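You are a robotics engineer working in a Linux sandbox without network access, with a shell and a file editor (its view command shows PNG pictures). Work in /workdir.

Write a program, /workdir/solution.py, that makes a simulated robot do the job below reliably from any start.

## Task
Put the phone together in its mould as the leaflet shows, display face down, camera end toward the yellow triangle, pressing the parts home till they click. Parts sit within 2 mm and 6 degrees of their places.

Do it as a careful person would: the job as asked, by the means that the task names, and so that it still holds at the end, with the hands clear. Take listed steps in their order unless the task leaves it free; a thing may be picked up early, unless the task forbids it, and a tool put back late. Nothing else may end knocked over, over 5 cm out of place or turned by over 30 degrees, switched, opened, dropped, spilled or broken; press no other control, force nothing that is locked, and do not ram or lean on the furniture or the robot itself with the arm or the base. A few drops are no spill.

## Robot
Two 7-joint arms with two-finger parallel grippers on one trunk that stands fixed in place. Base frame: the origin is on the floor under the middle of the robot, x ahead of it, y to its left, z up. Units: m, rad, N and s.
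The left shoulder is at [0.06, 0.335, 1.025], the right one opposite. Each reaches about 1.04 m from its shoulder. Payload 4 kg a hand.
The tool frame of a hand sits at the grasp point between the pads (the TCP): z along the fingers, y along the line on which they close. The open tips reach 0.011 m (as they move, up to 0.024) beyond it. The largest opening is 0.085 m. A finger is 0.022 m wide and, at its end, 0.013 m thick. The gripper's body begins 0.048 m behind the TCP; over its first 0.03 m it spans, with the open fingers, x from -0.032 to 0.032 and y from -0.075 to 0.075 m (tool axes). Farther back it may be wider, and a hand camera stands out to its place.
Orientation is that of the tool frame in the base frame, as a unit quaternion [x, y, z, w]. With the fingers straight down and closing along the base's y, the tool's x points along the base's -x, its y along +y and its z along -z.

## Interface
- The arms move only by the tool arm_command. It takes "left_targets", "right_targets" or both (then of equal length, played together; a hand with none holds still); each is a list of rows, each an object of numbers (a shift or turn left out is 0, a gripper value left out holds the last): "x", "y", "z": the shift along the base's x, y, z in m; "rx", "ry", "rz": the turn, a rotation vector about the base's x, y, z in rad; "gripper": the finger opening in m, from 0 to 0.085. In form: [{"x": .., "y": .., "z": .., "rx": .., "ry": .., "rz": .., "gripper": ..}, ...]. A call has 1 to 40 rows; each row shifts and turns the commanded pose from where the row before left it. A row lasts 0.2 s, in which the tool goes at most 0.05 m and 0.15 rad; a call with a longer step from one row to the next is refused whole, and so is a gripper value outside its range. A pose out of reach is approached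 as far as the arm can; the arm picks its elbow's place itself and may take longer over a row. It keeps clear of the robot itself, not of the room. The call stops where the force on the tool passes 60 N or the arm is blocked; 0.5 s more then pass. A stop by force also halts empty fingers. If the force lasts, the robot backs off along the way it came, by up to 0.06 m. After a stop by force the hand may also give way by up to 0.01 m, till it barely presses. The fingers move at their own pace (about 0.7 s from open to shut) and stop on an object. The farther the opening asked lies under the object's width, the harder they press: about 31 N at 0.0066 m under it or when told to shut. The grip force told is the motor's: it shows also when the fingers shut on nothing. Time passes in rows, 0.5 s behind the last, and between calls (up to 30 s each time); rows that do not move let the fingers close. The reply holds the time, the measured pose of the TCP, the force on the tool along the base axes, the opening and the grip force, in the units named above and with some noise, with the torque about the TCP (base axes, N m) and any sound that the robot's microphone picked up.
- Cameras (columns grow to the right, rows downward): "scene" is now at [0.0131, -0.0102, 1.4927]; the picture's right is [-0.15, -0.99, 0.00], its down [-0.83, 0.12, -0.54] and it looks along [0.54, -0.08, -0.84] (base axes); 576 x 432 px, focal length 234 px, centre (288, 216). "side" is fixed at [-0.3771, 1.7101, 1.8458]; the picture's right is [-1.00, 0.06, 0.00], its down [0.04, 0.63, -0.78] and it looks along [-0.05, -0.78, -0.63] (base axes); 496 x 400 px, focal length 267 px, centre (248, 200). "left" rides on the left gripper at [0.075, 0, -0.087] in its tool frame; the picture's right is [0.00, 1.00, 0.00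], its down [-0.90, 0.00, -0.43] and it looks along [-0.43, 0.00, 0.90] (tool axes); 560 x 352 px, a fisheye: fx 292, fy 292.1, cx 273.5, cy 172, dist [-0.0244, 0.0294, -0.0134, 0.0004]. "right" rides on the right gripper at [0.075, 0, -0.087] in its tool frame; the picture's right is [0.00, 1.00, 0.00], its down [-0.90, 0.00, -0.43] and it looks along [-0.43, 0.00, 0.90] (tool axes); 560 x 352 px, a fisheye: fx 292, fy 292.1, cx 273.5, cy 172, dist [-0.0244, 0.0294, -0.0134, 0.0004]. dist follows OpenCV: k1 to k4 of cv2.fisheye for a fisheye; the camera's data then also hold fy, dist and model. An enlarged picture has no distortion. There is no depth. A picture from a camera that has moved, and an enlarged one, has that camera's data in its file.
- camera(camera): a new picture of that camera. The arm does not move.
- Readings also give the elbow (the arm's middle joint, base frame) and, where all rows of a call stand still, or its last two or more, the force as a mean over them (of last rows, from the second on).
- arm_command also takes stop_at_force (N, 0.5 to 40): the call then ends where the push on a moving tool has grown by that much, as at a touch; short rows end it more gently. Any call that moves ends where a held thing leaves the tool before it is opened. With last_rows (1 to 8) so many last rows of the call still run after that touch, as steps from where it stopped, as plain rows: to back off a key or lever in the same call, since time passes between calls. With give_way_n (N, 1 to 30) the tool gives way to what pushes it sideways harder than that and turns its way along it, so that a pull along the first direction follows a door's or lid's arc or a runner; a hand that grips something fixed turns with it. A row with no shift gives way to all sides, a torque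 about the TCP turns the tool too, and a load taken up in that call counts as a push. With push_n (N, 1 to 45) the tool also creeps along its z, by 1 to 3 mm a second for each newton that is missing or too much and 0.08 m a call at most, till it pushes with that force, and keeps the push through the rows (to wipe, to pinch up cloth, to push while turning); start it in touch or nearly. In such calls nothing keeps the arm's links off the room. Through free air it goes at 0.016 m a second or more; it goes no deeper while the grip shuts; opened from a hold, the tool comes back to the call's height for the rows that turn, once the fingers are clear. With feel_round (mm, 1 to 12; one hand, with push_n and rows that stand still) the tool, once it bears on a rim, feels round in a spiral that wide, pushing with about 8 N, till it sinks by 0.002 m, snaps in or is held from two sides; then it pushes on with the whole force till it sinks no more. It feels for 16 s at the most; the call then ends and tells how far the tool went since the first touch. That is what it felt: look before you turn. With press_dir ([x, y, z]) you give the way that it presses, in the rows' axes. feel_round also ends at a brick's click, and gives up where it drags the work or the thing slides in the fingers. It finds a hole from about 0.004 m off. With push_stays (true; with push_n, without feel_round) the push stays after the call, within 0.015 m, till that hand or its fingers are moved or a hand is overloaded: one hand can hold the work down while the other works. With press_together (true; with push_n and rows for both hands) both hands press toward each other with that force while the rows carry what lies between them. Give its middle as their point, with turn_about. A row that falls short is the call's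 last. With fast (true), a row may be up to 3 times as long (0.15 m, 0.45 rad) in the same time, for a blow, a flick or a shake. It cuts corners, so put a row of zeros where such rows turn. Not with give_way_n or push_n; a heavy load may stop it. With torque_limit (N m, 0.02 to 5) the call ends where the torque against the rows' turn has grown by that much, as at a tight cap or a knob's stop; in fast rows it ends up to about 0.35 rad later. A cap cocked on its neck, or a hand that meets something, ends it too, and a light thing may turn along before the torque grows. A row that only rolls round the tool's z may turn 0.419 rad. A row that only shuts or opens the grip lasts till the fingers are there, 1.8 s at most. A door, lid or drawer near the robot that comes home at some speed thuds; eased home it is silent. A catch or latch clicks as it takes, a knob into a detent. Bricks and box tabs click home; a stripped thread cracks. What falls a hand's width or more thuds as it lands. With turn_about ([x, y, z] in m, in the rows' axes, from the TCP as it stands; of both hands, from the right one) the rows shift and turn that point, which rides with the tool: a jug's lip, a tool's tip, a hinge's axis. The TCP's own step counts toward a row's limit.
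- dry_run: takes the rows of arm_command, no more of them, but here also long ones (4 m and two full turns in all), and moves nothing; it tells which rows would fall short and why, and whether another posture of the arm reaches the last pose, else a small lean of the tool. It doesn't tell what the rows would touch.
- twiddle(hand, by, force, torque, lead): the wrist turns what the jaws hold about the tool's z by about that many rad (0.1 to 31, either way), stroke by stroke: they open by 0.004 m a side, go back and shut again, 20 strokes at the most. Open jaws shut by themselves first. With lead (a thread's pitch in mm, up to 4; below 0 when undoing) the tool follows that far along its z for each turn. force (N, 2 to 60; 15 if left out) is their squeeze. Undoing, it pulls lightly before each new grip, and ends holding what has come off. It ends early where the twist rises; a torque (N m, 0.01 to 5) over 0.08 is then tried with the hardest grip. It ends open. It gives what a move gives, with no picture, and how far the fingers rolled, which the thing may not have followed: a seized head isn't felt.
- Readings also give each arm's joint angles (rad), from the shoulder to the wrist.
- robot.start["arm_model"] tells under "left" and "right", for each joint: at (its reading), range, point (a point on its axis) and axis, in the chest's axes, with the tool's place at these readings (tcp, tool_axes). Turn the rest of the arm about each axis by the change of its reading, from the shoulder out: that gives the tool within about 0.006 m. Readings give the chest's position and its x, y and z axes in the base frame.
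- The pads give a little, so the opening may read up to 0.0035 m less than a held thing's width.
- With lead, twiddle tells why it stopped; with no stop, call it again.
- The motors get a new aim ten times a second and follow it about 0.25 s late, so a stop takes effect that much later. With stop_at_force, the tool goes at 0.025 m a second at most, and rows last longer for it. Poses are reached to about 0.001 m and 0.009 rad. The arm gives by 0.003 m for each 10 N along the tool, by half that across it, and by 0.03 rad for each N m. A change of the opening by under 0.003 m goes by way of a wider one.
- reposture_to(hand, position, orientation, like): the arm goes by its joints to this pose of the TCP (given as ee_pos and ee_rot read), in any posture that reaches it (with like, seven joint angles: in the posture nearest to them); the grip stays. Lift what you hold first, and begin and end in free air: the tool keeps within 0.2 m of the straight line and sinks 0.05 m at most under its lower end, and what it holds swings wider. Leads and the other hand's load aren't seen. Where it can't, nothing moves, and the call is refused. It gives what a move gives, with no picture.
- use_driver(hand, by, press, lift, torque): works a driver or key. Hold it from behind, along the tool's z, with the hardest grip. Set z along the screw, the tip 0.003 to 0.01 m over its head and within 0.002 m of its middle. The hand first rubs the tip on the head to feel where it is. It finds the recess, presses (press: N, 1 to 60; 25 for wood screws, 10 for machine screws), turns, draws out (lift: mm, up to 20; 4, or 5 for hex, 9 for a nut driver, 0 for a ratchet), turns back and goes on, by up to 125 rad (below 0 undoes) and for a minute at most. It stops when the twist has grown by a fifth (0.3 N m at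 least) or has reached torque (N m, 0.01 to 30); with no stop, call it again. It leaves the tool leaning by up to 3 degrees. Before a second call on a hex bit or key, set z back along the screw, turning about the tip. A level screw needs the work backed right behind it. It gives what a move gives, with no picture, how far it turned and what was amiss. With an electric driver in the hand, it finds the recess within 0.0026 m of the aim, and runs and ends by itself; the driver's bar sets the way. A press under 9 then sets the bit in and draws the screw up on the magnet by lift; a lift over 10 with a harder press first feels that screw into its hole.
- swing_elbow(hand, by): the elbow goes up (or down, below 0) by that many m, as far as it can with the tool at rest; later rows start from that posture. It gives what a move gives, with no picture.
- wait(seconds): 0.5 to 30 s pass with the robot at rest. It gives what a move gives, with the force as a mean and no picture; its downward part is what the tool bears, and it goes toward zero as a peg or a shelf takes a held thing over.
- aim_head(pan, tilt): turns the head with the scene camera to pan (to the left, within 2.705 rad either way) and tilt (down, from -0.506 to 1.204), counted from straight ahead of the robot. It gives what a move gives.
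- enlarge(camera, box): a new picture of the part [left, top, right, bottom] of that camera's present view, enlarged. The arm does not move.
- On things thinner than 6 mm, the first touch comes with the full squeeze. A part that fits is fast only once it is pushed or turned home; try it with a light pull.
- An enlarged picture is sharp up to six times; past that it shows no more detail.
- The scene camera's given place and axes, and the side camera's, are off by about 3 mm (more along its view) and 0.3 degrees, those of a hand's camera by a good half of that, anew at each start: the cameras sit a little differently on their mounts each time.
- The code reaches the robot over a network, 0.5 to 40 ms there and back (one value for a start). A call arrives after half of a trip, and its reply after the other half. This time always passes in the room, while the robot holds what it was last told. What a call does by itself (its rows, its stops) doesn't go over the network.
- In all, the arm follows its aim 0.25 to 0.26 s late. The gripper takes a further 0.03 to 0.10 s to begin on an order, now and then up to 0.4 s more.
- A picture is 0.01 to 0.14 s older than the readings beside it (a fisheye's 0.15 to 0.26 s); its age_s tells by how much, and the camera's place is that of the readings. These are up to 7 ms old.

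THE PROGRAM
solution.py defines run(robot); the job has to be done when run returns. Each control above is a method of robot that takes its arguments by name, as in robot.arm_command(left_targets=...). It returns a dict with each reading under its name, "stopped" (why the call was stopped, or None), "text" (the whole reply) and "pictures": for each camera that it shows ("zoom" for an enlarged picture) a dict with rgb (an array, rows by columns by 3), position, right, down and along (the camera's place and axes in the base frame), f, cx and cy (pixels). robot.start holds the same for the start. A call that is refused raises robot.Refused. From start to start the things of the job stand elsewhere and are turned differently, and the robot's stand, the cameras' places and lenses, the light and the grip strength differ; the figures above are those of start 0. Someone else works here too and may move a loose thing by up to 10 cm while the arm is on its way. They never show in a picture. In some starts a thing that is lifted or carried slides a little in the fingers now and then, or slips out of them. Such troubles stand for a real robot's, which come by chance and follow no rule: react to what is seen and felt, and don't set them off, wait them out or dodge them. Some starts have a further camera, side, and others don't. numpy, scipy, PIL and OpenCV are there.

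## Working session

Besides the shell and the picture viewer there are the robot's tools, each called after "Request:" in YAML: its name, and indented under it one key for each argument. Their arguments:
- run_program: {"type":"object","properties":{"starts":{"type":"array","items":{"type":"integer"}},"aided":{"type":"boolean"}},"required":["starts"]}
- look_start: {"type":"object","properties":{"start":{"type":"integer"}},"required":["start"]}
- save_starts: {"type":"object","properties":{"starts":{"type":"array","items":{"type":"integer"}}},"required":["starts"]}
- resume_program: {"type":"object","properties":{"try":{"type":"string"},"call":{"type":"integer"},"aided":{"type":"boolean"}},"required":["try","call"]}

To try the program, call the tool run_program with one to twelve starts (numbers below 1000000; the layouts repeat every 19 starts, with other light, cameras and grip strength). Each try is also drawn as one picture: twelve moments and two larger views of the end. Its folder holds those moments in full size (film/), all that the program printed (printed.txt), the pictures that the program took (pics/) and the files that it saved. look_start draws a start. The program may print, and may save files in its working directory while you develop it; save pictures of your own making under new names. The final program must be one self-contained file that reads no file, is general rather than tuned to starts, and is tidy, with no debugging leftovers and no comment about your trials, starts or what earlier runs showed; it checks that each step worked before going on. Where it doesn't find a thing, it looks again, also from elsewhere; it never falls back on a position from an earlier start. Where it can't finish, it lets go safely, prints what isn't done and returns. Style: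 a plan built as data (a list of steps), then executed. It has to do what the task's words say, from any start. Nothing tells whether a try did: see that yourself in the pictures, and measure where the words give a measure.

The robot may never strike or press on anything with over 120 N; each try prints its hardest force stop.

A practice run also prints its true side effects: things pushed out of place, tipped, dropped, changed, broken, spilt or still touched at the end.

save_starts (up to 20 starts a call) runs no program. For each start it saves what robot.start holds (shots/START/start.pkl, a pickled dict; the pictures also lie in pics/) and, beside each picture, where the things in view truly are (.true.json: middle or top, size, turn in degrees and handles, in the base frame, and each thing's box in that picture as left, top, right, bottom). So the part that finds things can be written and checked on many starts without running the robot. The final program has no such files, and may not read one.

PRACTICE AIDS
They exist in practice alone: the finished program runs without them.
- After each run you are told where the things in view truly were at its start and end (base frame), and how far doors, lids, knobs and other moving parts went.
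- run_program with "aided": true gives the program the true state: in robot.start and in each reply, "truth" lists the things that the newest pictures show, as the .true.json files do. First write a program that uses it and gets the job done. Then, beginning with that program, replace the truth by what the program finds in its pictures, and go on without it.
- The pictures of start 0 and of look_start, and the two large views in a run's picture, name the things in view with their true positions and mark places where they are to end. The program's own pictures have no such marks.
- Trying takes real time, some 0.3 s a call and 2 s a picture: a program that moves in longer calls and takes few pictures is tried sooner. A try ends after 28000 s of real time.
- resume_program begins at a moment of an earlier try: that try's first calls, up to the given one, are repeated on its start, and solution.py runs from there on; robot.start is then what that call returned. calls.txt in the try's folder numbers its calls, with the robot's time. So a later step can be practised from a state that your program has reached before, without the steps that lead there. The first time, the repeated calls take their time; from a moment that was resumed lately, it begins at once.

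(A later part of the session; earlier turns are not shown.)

```bash
cd /workdir && ls && wc -l src/*.py && cat build.sh && ls runs | tail -20
```

```text
body.py
build.sh
exp1.py
lib0.py
pics
runs
shots
solution.py
src
start0
tmp
  232 src/a_models.py
  296 src/b_vision.py
  245 src/c_arm.py
  909 src/d_job.py
  144 src/dev.py
 1826 total
#!/bin/bash
# build.sh final | build.sh dev [first last resume_dir]
cd /workdir
cat src/a_models.py src/b_vision.py src/c_arm.py src/d_job.py > solution.py
if [ "$1" = dev ]; then
  printf '\nFIRST, LAST, RESUME = %s, %s, "%s"\n' "${2:-0}" "${3:-99}" "${4:+/workdir/runs/$4}" >> solution.py
  cat src/dev.py >> solution.py
fi
python3 -c "import ast;ast.parse(open('solution.py').read())" && wc -l solution.py
051_start31
051_start32
051_start33
051_start35
051_start36
051_start37
052_start0
052_start2
053_start0
053_start16
054_start0
054_start2
055_start38
055_start39
055_start40
055_start42
055_start43
055_start44
056_start39
056_start44
```

```bash
cd /workdir && cat src/d_job.py | sed -n 1,470p
```

```text
# ------------------------------------------------------------------ the plan

# A grip or a press names a place on the part (x, y) and whether the fingers close along its x or its y.
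# A grip adds the height of the fingertips over the part's underside, the width between the pads and
# how much wider they come down; one that leans holds the part by the pads' lowest corners.
Grip = namedtuple("Grip", "along x y tip width lean gap", defaults=[0, 5])
Press = namedtuple("Press", "along x y lean", defaults=[0])
Way = namedtuple("Way", "worth bite grip tool opening")
Shove = namedtuple("Shove", "worth start shift grazing goal")
Guess = namedtuple("Guess", "score step hand view pose ground")


class Step(namedtuple("Step", "part host seat symmetry grip catch force press roll spin", defaults=[0, 0])):
    """One part of the leaflet, which goes onto its host at a seat given in the mould's frame.

    Symmetry counts the turns at which it looks the same, 0 if it is round. One that clicks rests on its catch,
    that much over its seat, till it is pressed with the force. Roll and spin tell how a part that has fallen lies.
    """

    @property
    def shape(self):
        turn = rigid(turn=(self.roll, 0, 0)) @ pose(yaw=self.spin)
        return tumbled(SHAPES[self.part], turn) if self.roll else SHAPES[self.part]

    def tumbles(self):
        """A small part on its back and on those sides that can bear it, each with the grip that turns it over."""
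        if bounds(self.shape)[-1, :2].min() > 15:
            return
        for roll, quarter in [(np.pi, 0)] + [(np.pi / 2, k) for k in range(4 // (self.symmetry or 4))]:
            lying = self._replace(roll=roll, spin=quarter * np.pi / 2, symmetry=self.symmetry if roll == np.pi else 1)
            half_width, half_length, height = bounds(lying.shape)[-1]
            if half_length > 0.108 * height:
                yield lying._replace(grip=Grip("x", 0, 0, max(height / 2 - 6, 0), 2 * half_width, LEAN))


PLAN = [
    Step("display", "mould", seat=(0, 0, 0), symmetry=1,
         grip=Grip("x", 0, 0, -2, 60), catch=0, force=6, press=Press("x", 0, 0)),
    Step("middle frame", "display", seat=(0, 0, 2.5), symmetry=1,
         grip=Grip("x", 0, 0, -2, 60), catch=1.2, force=14, press=Press("x", 0, -7)),
    Step("selfie camera", "middle frame", seat=(14.5, 56, 3.5), symmetry=4,
         grip=Grip("x", 0, 0, 0.2, 10), catch=0, force=7, press=Press("x", 0, 0)),
    Step("earpiece", "middle frame", seat=(0, 56, 3.5), symmetry=2,
         grip=Grip("y", -3, 0, 0.6, 10), catch=0, force=7, press=Press("y", -3, 0)),
    Step("main board", "middle frame", seat=(0, 36.75, 3.5), symmetry=1,
         grip=Grip("x", 0, -1, -2.4, 54), catch=1.2, force=9, press=Press("y", 2, 0)),
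    Step("wide camera", "main board", seat=(-4.9, 38.9, 4.8), symmetry=4,
         grip=Grip("x", 0, 0, -0.3, 9.8), catch=1.2, force=7, press=Press("y", 0, 0)),
    Step("main camera", "main board", seat=(-18.8, 38.9, 4.6), symmetry=4,
         grip=Grip("y", -3.2, 0, 0.2, 12.8), catch=1.2, force=7, press=Press("y", -3, 0)),
    Step("board cover", "main board", seat=(15.1, 40.2, 5.8), symmetry=1,
         grip=Grip("y", 0.5, 0, -1.2, 16.4), catch=1.2, force=7, press=Press("y", 0.5, 0)),
    Step("vibration motor", "middle frame", seat=(22.3, -44, 3.5), symmetry=0,
         grip=Grip("x", 0, 0, 0.4, 9.2), catch=0, force=7, press=Press("x", 0, 0)),
    Step("charging board", "middle frame", seat=(7.2, -50.1, 3.9), symmetry=1,
         grip=Grip("x", 0, -10.5, 0.6, 8.8), catch=1.2, force=9, press=Press("x", 0, -5)),
    Step("loudspeaker", "middle frame", seat=(-12.2, -50.1, 3.9), symmetry=1,
         grip=Grip("y", 0, 0, 1, 21.4), catch=1.2, force=9, press=Press("y", 0, 0)),
    Step("port cover", "charging board", seat=(7.2, -54.4, 4.8), symmetry=2,
         grip=Grip("y", 1.5, 0, 0.5, 13), catch=1.2, force=9, press=Press("x", 0, 0)),
    Step("battery", "middle frame", seat=(0, -7.4, 3.9), symmetry=1,
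         grip=Grip("x", 0, 0, 0.8, 44), catch=1.2, force=10, press=Press("x", -5, 0)),
    Step("link cable", "middle frame", seat=(9.85, -7.5, 5.8), symmetry=1,
         grip=Grip("x", 0, 0, -0.8, 11), catch=1.2, force=9, press=Press("x", 0, 0)),
    Step("back", "middle frame", seat=(0, 0, 3.5), symmetry=1,
         grip=Grip("x", 0, 0, 2, 60), catch=1.2, force=25, press=Press("x", 0, 0)),
    Step("lens cover", "back", seat=(-12.35, 38.9, 10.4), symmetry=1,
         grip=Grip("y", 0, 0, -1.2, 18), catch=1.2, force=9, press=Press("y", 0, 0)),
]
SPARE_GRIPS = {"charging board": [Grip("y", x, -7.8, 0.6, 7.1, gap=2) for x in (-8, -4, 0, 4, 8)]}
SEATS = {"mould": (0, 0, 0), **{step.part: step.seat for step in PLAN}}

BENCH = 758      # rough height of the mould's bed, to aim the first looks
STAND = -5       # the parts' stands, over the bed
MAT_TOP = -13
TABLE = slab(2000, 2000, -18, WOOD)
LEVELS = (STAND, MAT_TOP, height_of(TABLE))
BRINK = -115     # no part is pushed farther toward the table's edge
GROUNDS = (MAT, WOOD, METAL, FLOOR, TEAL)
TRIES = 12       # for each part
ROUNDS = 5       # of pressing and centring in each try
CLEAR = 24       # the fingertips cross the bench this high over the bed
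SQUEEZE = 4      # the fingers are sent this far inside a part's width
BITE = 1.95      # the pads ride over an edge that reaches less far up them
LEAN = 0.72      # of a grip with the pads' corners
GIVE = 0.02      # how far the pads sink into what they touch, for each newton

# The looks at the mould: quarter turns round it, lean from the vertical, aim along its y, and distance.
MOULD_LOOKS = ((0, 0.45, 0, 215), (0, 0.8, 10, 215), (0, 0.55, 50, 150), (1, 0.55, 50, 150),
               (1, 0.75, -30, 215), (1, 0.3, 0, 260), (1.6, 0.55, 0, 180))


# ------------------------------------------------------------------ the work


def better(plain, other, margin):
    """The plainer of two fits, unless the other is clearly better."""
    return other if other.support > plain.support + margin else plain


def locate(view, shape, guess, span, turn, ground=MAT):
    """Find a level shape near a guess in one view. Gives how well its colours match, and the fit of its edges."""
    score, frame = candidates(view, shape, guess[:3, 3], span, yaw_range(shape, yaw_of(guess), turn), ground)[0]
    frame = sweep([view], shape, frame, (1.6, 1.6, 0, 0, 0, 1.4))
    return score, refine([view], shape, frame, (2, 2, 0, 0, 0, 2))


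def merit(located):
    score, fit = located[:2]
    return score + fit.support


def likeliest(lyings, overviews, span, yaw, turn, grounds, count):
    """The places in the overviews that look most like a part that lies in one of these ways."""
    found = [Guess(score, lying, hand, view, frame, ground)
             for lying, (hand, point, view), ground in itertools.product(lyings, overviews, grounds)
             for yaws in [yaw_range(lying.shape, yaw, min(turn, np.pi / (lying.symmetry or 100)))]
             for score, frame in candidates(view, lying.shape, point, span, yaws, ground, count)]
    places = []
    for guess in sorted(found, key=lambda guess: -guess.score):
        if guess.score > 0.3 and all(np.linalg.norm((guess.pose - other.pose)[:2, 3]) > 12 for other in places):
            places.append(guess)
    return places[:count]


def check_identity(step, view, frame, ground):
    """Make sure that a view shows no other part better, nor this part lying another way."""
    own_merit = merit(locate(view, step.shape, frame, 4, 0.1, ground))
    own, = (other for other in PLAN if other.part == step.part)
    favour = 0.05 if own.shape[0].colour == MIRROR else 0.2     # for lying face up
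    rivals = [(other, favour * (bool(other.roll) - bool(step.roll))) for other in (own, *own.tumbles())
              if (other.roll, other.spin) != (step.roll, step.spin)]
    if own_merit < 1.4 or step.roll:
        rivals += [(other, 0.3 * (not step.roll)) for other in PLAN
                   if other is not own and 0.6 < radius_of(other.shape) / radius_of(step.shape) < 1.7]
    for other, margin in rivals:
        if merit(locate(view, other.shape, frame, 6, np.pi, ground)) > max(own_merit + margin, 1.35):
            raise Trouble(f"what was seen is the {other.part}" + " fallen over" * bool(other.roll))


def triangulate(views, frames, shape):
    """Lift or lower the poses that two views found on one level till they meet. Gives the pose and the gap left."""
    tops = [carry(frame, (0, 0, height_of(shape) / 2)) for frame in frames]
    slopes = [(top - view.camera[:3, 3]) / (top - view.camera[:3, 3])[2] for top, view in zip(tops, views)]
    apart = slopes[0] - slopes[1]
    lift = (tops[1] - tops[0])[:2] @ apart[:2] / (apart @ apart)
    return pose(*slopes[1] * lift) @ frames[1], np.linalg.norm((tops[1] - tops[0] - lift * apart)[:2])


def headroom(things, tool, width, opening):
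    """How far a tool has to rise for its fingers, at any gap from width to opening, to clear these things."""
    side = PAD_WIDTH / 2 + 0.3
    profile = ([(-side, up) for up in (36, 22, 12, 5)] + [(x, 0) for x in np.linspace(-side, side, 5)]
               + [(side, up) for up in (5, 12, 22, 36)])
    faces = [carry(tool, [(x, sign * y, tip_reach(width) - back - up)
                          for x, up in strip for y in (width / 2 - 0.4, opening / 2 + depth)])
             for sign in (-1, 1) for depth, back in ((PAD_DEPTH, 0), (BODY_DEPTH, BODY_BACK))
             for strip in zip(profile, profile[1:])]
    return max(highest(things, face) + 0.5 - face[:, 2].min() for face in faces)


def bite_of(flanks, tool, grip):
    """How far up the pads a part reaches, on the side where it reaches less."""
    x, y, z = carry(inverse(tool), flanks).T
    between = abs(x) < PAD_WIDTH / 2 - (0.1 if grip.lean else 2)
    return min(np.max(tip_reach(grip.width) - z, where=between & (abs(y - sign * grip.width / 2) < 1.6), initial=0)
               for sign in (-1, 1))


def other_grips(flanks):
    """Grips all along the sides of a part, given by points on its edges."""
    for along, across, lengthwise in (("x", 0, 1), ("y", 1, 0)):
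        first, last = flanks[:, lengthwise].min() - 5, flanks[:, lengthwise].max() + 5
        for offset in np.linspace(first, last, 1 + 2 * int((last - first) / 6)):
            between = flanks[np.abs(flanks[:, lengthwise] - offset) < 9]
            low, high = between[:, across].min(), between[:, across].max()
            place = np.roll(((low + high) / 2, offset), across)
            for lean in (0, LEAN, -LEAN) if first + 7 < offset < last - 7 else (0,):
                if high - low < 78:
                    yield Grip(along, *place, between[:, 2].min() - 2, high - low, lean)


def likeness(tool, other):
    """How much a grip that failed speaks against another: a little if it leans alike, more if it is the same."""
    same = np.abs(tool - other)[:3, :3].max() < 0.3 and np.linalg.norm((tool - other)[:2, 3]) < 7
    return 0.3 * (tool[:3, 2] @ other[:3, 2] > 0.95) + 0.5 * same


def patch(half_x, half_y):
    """Points spread over a level rectangle round the origin."""
    lines = [np.linspace(-half, half, 3 + int(half)) for half in (half_x, half_y)]
    return at_height(list(itertools.product(*lines)), 0)


class Relief:
    """The heights of the things on the bench, and how a part moves over them."""

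    def __init__(self, things):
        self.heights = np.zeros((1001, 1001), np.float32)
        for thing in sorted(things, key=lambda p: p.high):
            fill(self.heights, thing.outline + 500, float(thing.high))

    def under(self, points):
        columns, rows = np.clip(np.round(points[:, :2]).astype(int) + 500, 0, 1000).T
        return self.heights[rows, columns]

    def under_fingers(self, frame):
        """How low the shut fingertips can go at a place."""
        return max(self.under(carry(frame, patch(depth + 0.5, PAD_WIDTH / 2 + 1))).max() - back
                   for depth, back in ((PAD_DEPTH, 0), (BODY_DEPTH, BODY_BACK)))

    def pushed(self, shape, lies, heading):
        """Where a part rests after each 4 mm for which a flat face pushes and squares it, till it meets something."""
        underside = patch(*bounds(shape, -0.5)[-1, :2])
        inner = (np.abs(underside) <= bounds(shape, -np.clip(radius_of(shape) / 20, 0.4, 3.5))[-1]).all(1)
        stride, swing = carry(pose(yaw=heading), (4, 0, 0)), 3 / radius_of(shape)
        step_up, touching = 2.5, len(underside)
        while lies[1, 3] > BRINK:
            points = carry(lies, underside)
            ground = self.under(points)
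            met = ground - points[:, 2] > step_up
            if met[inner].sum() > touching or met.mean() > 0.2:
                return
            levers = at_height(points[~met, :2] - lies[:2, 3], 1)
            dx, dy, z = linprog((0, 0, 1), -levers, -ground[~met], bounds=((-1, 1), (-1, 1), (None, None))).x
            tilt = rigid((*lies[:2, 3], z), np.arctan((dy, -dx, 0)))
            yield tilt @ pose(yaw=yaw_of(lies))
            step_up, touching = 1.2 + max(stride @ (dx, dy, 0), 0), met[inner].sum()
            turn = np.clip(wrap(heading - yaw_of(lies), np.pi / 2), -swing, swing)
            lies = pose(*stride) @ tilt @ pose(yaw=yaw_of(lies) + turn)


def route(start, goal, stops, toll):
    """The stops on the cheapest way between two points, where toll(points) is the price of a millimetre there."""
    nodes = np.vstack([start, goal, *stops])
    legs = nodes[None] - nodes[:, None]
    price = sum(toll(nodes[:, None] + share * legs) for share in np.linspace(0.02, 0.98, 25)) / 25
    before = shortest_path(price * np.linalg.norm(legs, axis=-1) + 20, indices=0, return_predecessors=True)[1]
    way = [before[1]]
    while way[0]:
        way.insert(0, before[way[0]])
    return nodes[way[1:]]


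class Work:
    """What is known of the bench, and the things that the hands do on it."""

    def __init__(self, robot):
        self.robot = robot
        self.hands = [Hand(robot, "left"), Hand(robot, "right")]
        self.hand = self.hands[0]
        self.moulds, self.grains = {}, {}        # for each hand: the mould's pose, and the way that the kit points
        self.homes, self.mats = {}, []           # where the parts wait, in the mould's frame
        self.built = ["mould"]
        self.play = {"mould": np.eye(4)}         # how far each part that is in lies off its place
        self.last_seen = self.lying = None       # where the present part is, and on which side
        self.taken = self.held = None            # the step with the grip in use, and the part's pose in the hand
        self.failed = []                         # the tool's poses at grips that did not hold

    @property
    def mould(self):
        return self.moulds[self.hand.name]

    @property
    def level(self):
        return self.mould[2, 3] + CLEAR

    def use(self, hand):
        if hand is not self.hand:
            self.hand.park()
            self.hand = hand

    def scene(self, origin=(0, 0, 0), without=None):
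        """The mould with what is built so far, counted from a place in it."""
        return [p for name in self.built if name != without
                for p in moved(SHAPES[name], pose(*np.subtract(SEATS[name], origin)))]

    def waiting(self, step):
        """The other parts that still lie on their stands, with their poses in the mould's frame."""
        return {name: home for name, home in self.homes.items() if name != step.part and name not in self.built}

    def clutter(self, step):
        """All that stands on the bench but this part, in the mould's frame."""
        return (TABLE + self.mats + self.scene()
                + [p for name, home in self.homes.items() for p in moved(stand_of(SHAPES[name]), home)]
                + [p for name, home in self.waiting(step).items() for p in moved(SHAPES[name], home)])

    def home_of(self, step):
        """Where a part is set down: on its stand or, if it has fallen over, where its mat has most room."""
        if not step.roll:
            return self.mould @ self.homes[step.part]
        mat = np.float32(max(self.mats, key=lambda p: -self.hand.side * p.outline[0, 0]).outline)
        things = [np.float32(p.outline) for p in self.clutter(step) if p.high > MAT_TOP]
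        half = bounds(step.shape)[-1, 1]

        def room(spot):
            wrist = carry(self.mould, (spot[0], spot[1] - 260, 100))
            cramped = np.linalg.norm(wrist - self.hand.shoulder) < 310
            far = not self.hand.reaches(upright(self.mould @ pose(*spot, 40), 0))
            ends = [(spot[0], spot[1] + along) for along in (-half, 0, half)]
            inside = min(cv2.pointPolygonTest(mat, end, True) for end in ends)
            beside = -max(cv2.pointPolygonTest(thing, end, True) for thing in things for end in ends)
            return min(inside, beside) - 100 * (cramped or far)

        spots = itertools.product(*(np.arange(low, high, 8.0) for low, high in zip(mat.min(0), mat.max(0))))
        return self.mould @ pose(*max(spots, key=room), MAT_TOP)

    def seat_of(self, step):
        """Where a part belongs, given how the part that takes it lies."""
        return self.mould @ self.play[step.host] @ pose(*step.seat)

    def fingers_at(self, place, z, opening, *frames, flips=(0, np.pi)):
        """The tool's pose at a place on a part. It leans or turns round as it must to reach the part at all frames."""
        turn = self.hand.side * np.pi / 2 * (place.along == "y")
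        corner = pose(y=np.sign(place.lean) * PAD_WIDTH / 2)
        for flip, lean in itertools.product(flips, [place.lean] if place.lean else LEANS):
            leaning = pose(place.x, place.y, z, turn) @ rigid(turn=(lean, 0, 0)) @ corner
            grasp = upright(leaning @ pose(yaw=flip), opening)
            if all(self.hand.reaches(frame @ grasp) for frame in frames):
                return frames[0] @ grasp
        raise Trouble("the arm does not reach there")

    def beside(self, tool, frame, side):
        """A second viewpoint on a part: on that side of the first, unless the other is easier to reach."""
        sides = [tool @ pose(-45, 55 * sign, -20) for sign in (side, -side)]
        if not self.hand.reaches(sides[0]):
            sides.sort(key=lambda other: np.linalg.norm(other[:3, 3] - self.hand.shoulder))
        return self.hand.reachable(sides[0], frame[:3, 3])

    # finding the mould

    def prepare(self):
        for hand in self.hands:
            hand.unwind()
        for guess in self.mould_guesses():
            try:
                overviews = []
                for hand in self.hands:
                    self.use(hand)
                    guess = self.moulds[hand.name] = self.measure_mould(guess)
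                    overviews += self.survey_board()
                return self.map_parts(overviews)
            except Trouble as trouble:
                print("mould:", trouble)
        raise Trouble("the mould was not found")

    def mould_guesses(self):
        shape = SHAPES["mould"]
        for pan in (0, 0.4, -0.4):
            self.robot.aim_head(pan=pan, tilt=0.94)
            rows, columns = self.robot.start["pictures"]["scene"]["rgb"].shape[:2]
            box = [int(size * share) for share in (0.34, 0.66) for size in (columns, rows)]
            picture = self.robot.enlarge(camera="scene", box=box)["pictures"]["zoom"]
            view = View(picture, camera_pose(picture))
            middle = view.camera[:3, 3] + view.camera[:3, 2] * (BENCH - view.camera[2, 3]) / view.camera[2, 2]
            for _, guess in candidates(view, shape, middle, 260, yaw_range(shape, -np.pi / 2, 0.7), WOOD, 2):
                yield guess

    def measure_mould(self, guess):
        """Touch the bed for its height, then fit the mould and the camera's seat on the hand to several views."""
        hand, shape, views, fits = self.hand, SHAPES["mould"], [], []
        for quarters, lean, y, distance in MOULD_LOOKS:
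            heading = yaw_of(guess) + quarters * hand.side * np.pi / 2
            hand.aim(carry(guess, (0, y, 0)), heading, lean, distance, guess[2, 3] + 30)
            views.append(hand.look(carry(guess, outline(-40, 40, -75, 95) @ np.eye(2, 3))))
            if not fits:
                guess = self.touch_bed(locate(views[0], shape, guess, 30, 0.12, WOOD)[1])
            fits.append(locate(views[-1], shape, guess, 15, 0.06, WOOD)[1])
            guess = fits[0].pose
        corners, mount = bounds(shape) * 0.6, MOUNT

        def apply(numbers):
            return shaken(mount, numbers[:6], 150), shaken(guess, (*numbers[6:8], 0, 0, 0, numbers[8]), 70)

        def seen_at(numbers):
            seat, mould = apply(numbers)
            return [inverse(view.tool @ seat) @ mould for view in views]

        def misses(numbers):
            gaps = [(view.pixels(carry(seen, corners)) - view.project(corners, fit.pose)).ravel() * fit.support
                    for view, fit, seen in zip(views, fits, seen_at(numbers))]
            return np.concatenate(gaps + [numbers[:6]])

        mount, guess = apply(least_squares(misses, np.zeros(9), loss="soft_l1", f_scale=2).x)
        for reaches in ((2, 1.5, 1), (1, 0.7, 0.5, 0.4)):
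            for view in views:
                view.camera = view.tool @ mount
            numbers, support = align(views, [visible_edges(view, shape, guess) for view in views], seen_at,
                                     (1.5, 1.5, 1.5, 0.6, 0.6, 0.6, 5, 5, 5), reaches)
            mount, guess = apply(numbers)
        if support < 0.55:
            raise Trouble("its edges do not fit the pictures")
        hand.mount = mount
        return guess

    def touch_bed(self, fit):
        if fit.support < 0.35:
            raise Trouble("it is not where it seemed to be")
        hand = self.hand
        hand.travel(upright(raised(fit.pose, 20), 0), fit.pose[2, 3] + 30, 0)
        if hand.feel(upright(raised(fit.pose, -12), 0), 1, 3):
            raise Trouble("its bed was not felt")
        heights = []
        for force in (4, 6, 8):
            hand.bear(force, 3, 1.1)
            hand.rest()
            heights.append(hand.tips[2] + GIVE * hand.push)
        return raised(fit.pose, np.mean(heights) - fit.pose[2, 3])

    # finding a part

    def survey(self, points, turn=0):
        """Overviews of the bench round those of these points that the hand can look at."""
        hand, overviews = self.hand, []
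        for point in points:
            with suppress(Trouble):
                hand.aim(point, yaw_of(self.mould) + turn * hand.side, 0.45, 270, self.level + 40)
                overviews.append((hand, point, hand.look(point + at_height(outline(-105, 105, -105, 105), 0))))
        return overviews

    def beside_mould(self, *places):
        """Points on the hand's own side of the mould."""
        return [carry(self.mould, (-out * self.hand.side, y, STAND)) for out, y in places]

    def survey_board(self):
        return self.survey(self.beside_mould((145, -45), (145, 85)))

    def map_parts(self, overviews):
        """Note where each part waits, and from that where the mats lie."""
        for step in PLAN:
            found = [(*locate(guess.view, step.shape, guess.pose, 4, 0.1), guess.hand)
                     for guess in likeliest([step], overviews, 110, yaw_of(self.mould), 0.25, [MAT], 2)]
            for _, fit, hand in sorted(found, key=merit):
                self.homes[step.part] = inverse(self.moulds[hand.name]) @ fit.pose
        for hand in self.hands:
            homes = {name: home for name, home in self.homes.items() if home[0, 3] * hand.side < 0}
            self.mats += mat_of(homes) if homes else []

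    def guesses(self, step):
        """Where and how a part may lie: first as it was, then ever farther away."""
        yaw, tumbles = yaw_of(self.mould), list(step.tumbles())
        if self.last_seen is None and step.part in self.homes:
            hand = self.hands[int(self.homes[step.part][0, 3] > 0)]
            yield Guess(1, step, hand, None, self.moulds[hand.name] @ self.homes[step.part], MAT)
        for turn in (0, 1.3) if self.last_seen is not None else ():
            near = self.survey([np.append(self.last_seen[:2, 3], self.mould[2, 3] + STAND)], turn)
            yield from likeliest([self.lying], near, 45, yaw_of(self.last_seen), 0.5, GROUNDS, 2)
            yield from likeliest([step], near, 110, yaw, np.pi, GROUNDS, 2)
            yield from likeliest(tumbles, near, 70, yaw, np.pi, GROUNDS, 2)
        for hand in sorted(self.hands, key=lambda other: other is not self.hand):
            self.use(hand)
            around = self.survey_board() + self.survey(self.beside_mould((0, 0), (60, 150), (60, -120), (270, 20)))
            yield from likeliest([step], around, 110, yaw, np.pi, GROUNDS, 3)
            yield from likeliest(tumbles, around, 110, yaw, np.pi, GROUNDS[:2], 2)

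    def sight(self, step, guess, ground):
        """Look at a part from the side and from above. Gives the views, the level pose that they show and their gap."""
        hand, shape, grip = self.hand, step.shape, step.grip._replace(lean=0)
        views, frames, opening = [], [], grip.width + 12
        level = max(self.level, guess[2, 3] + 26)
        turns = (0, np.pi) if step.symmetry == 1 and self.last_seen is not None else (0,)
        for aside in (True, False):
            away = yaw_of(guess) - yaw_of(self.mould) - 0.9 * hand.side
            above = self.fingers_at(grip, level - guess[2, 3], opening, guess @ pose(yaw=wrap(away, np.pi) - away))
            inward = 1 if carry(inverse(above), self.mould[:3, 3])[1] > 0 else -1
            hand.travel(self.beside(above, guess, inward) if aside else above, level, opening)
            views.append(hand.look(carry(guess, bounds(shape, 14))))
            located = [locate(views[-1], shape, guess @ pose(yaw=turn), 18, 0.15, ground) for turn in turns]
            score, fit = max(located, key=merit)
            if score < (0.25 if aside else 0.35):
```

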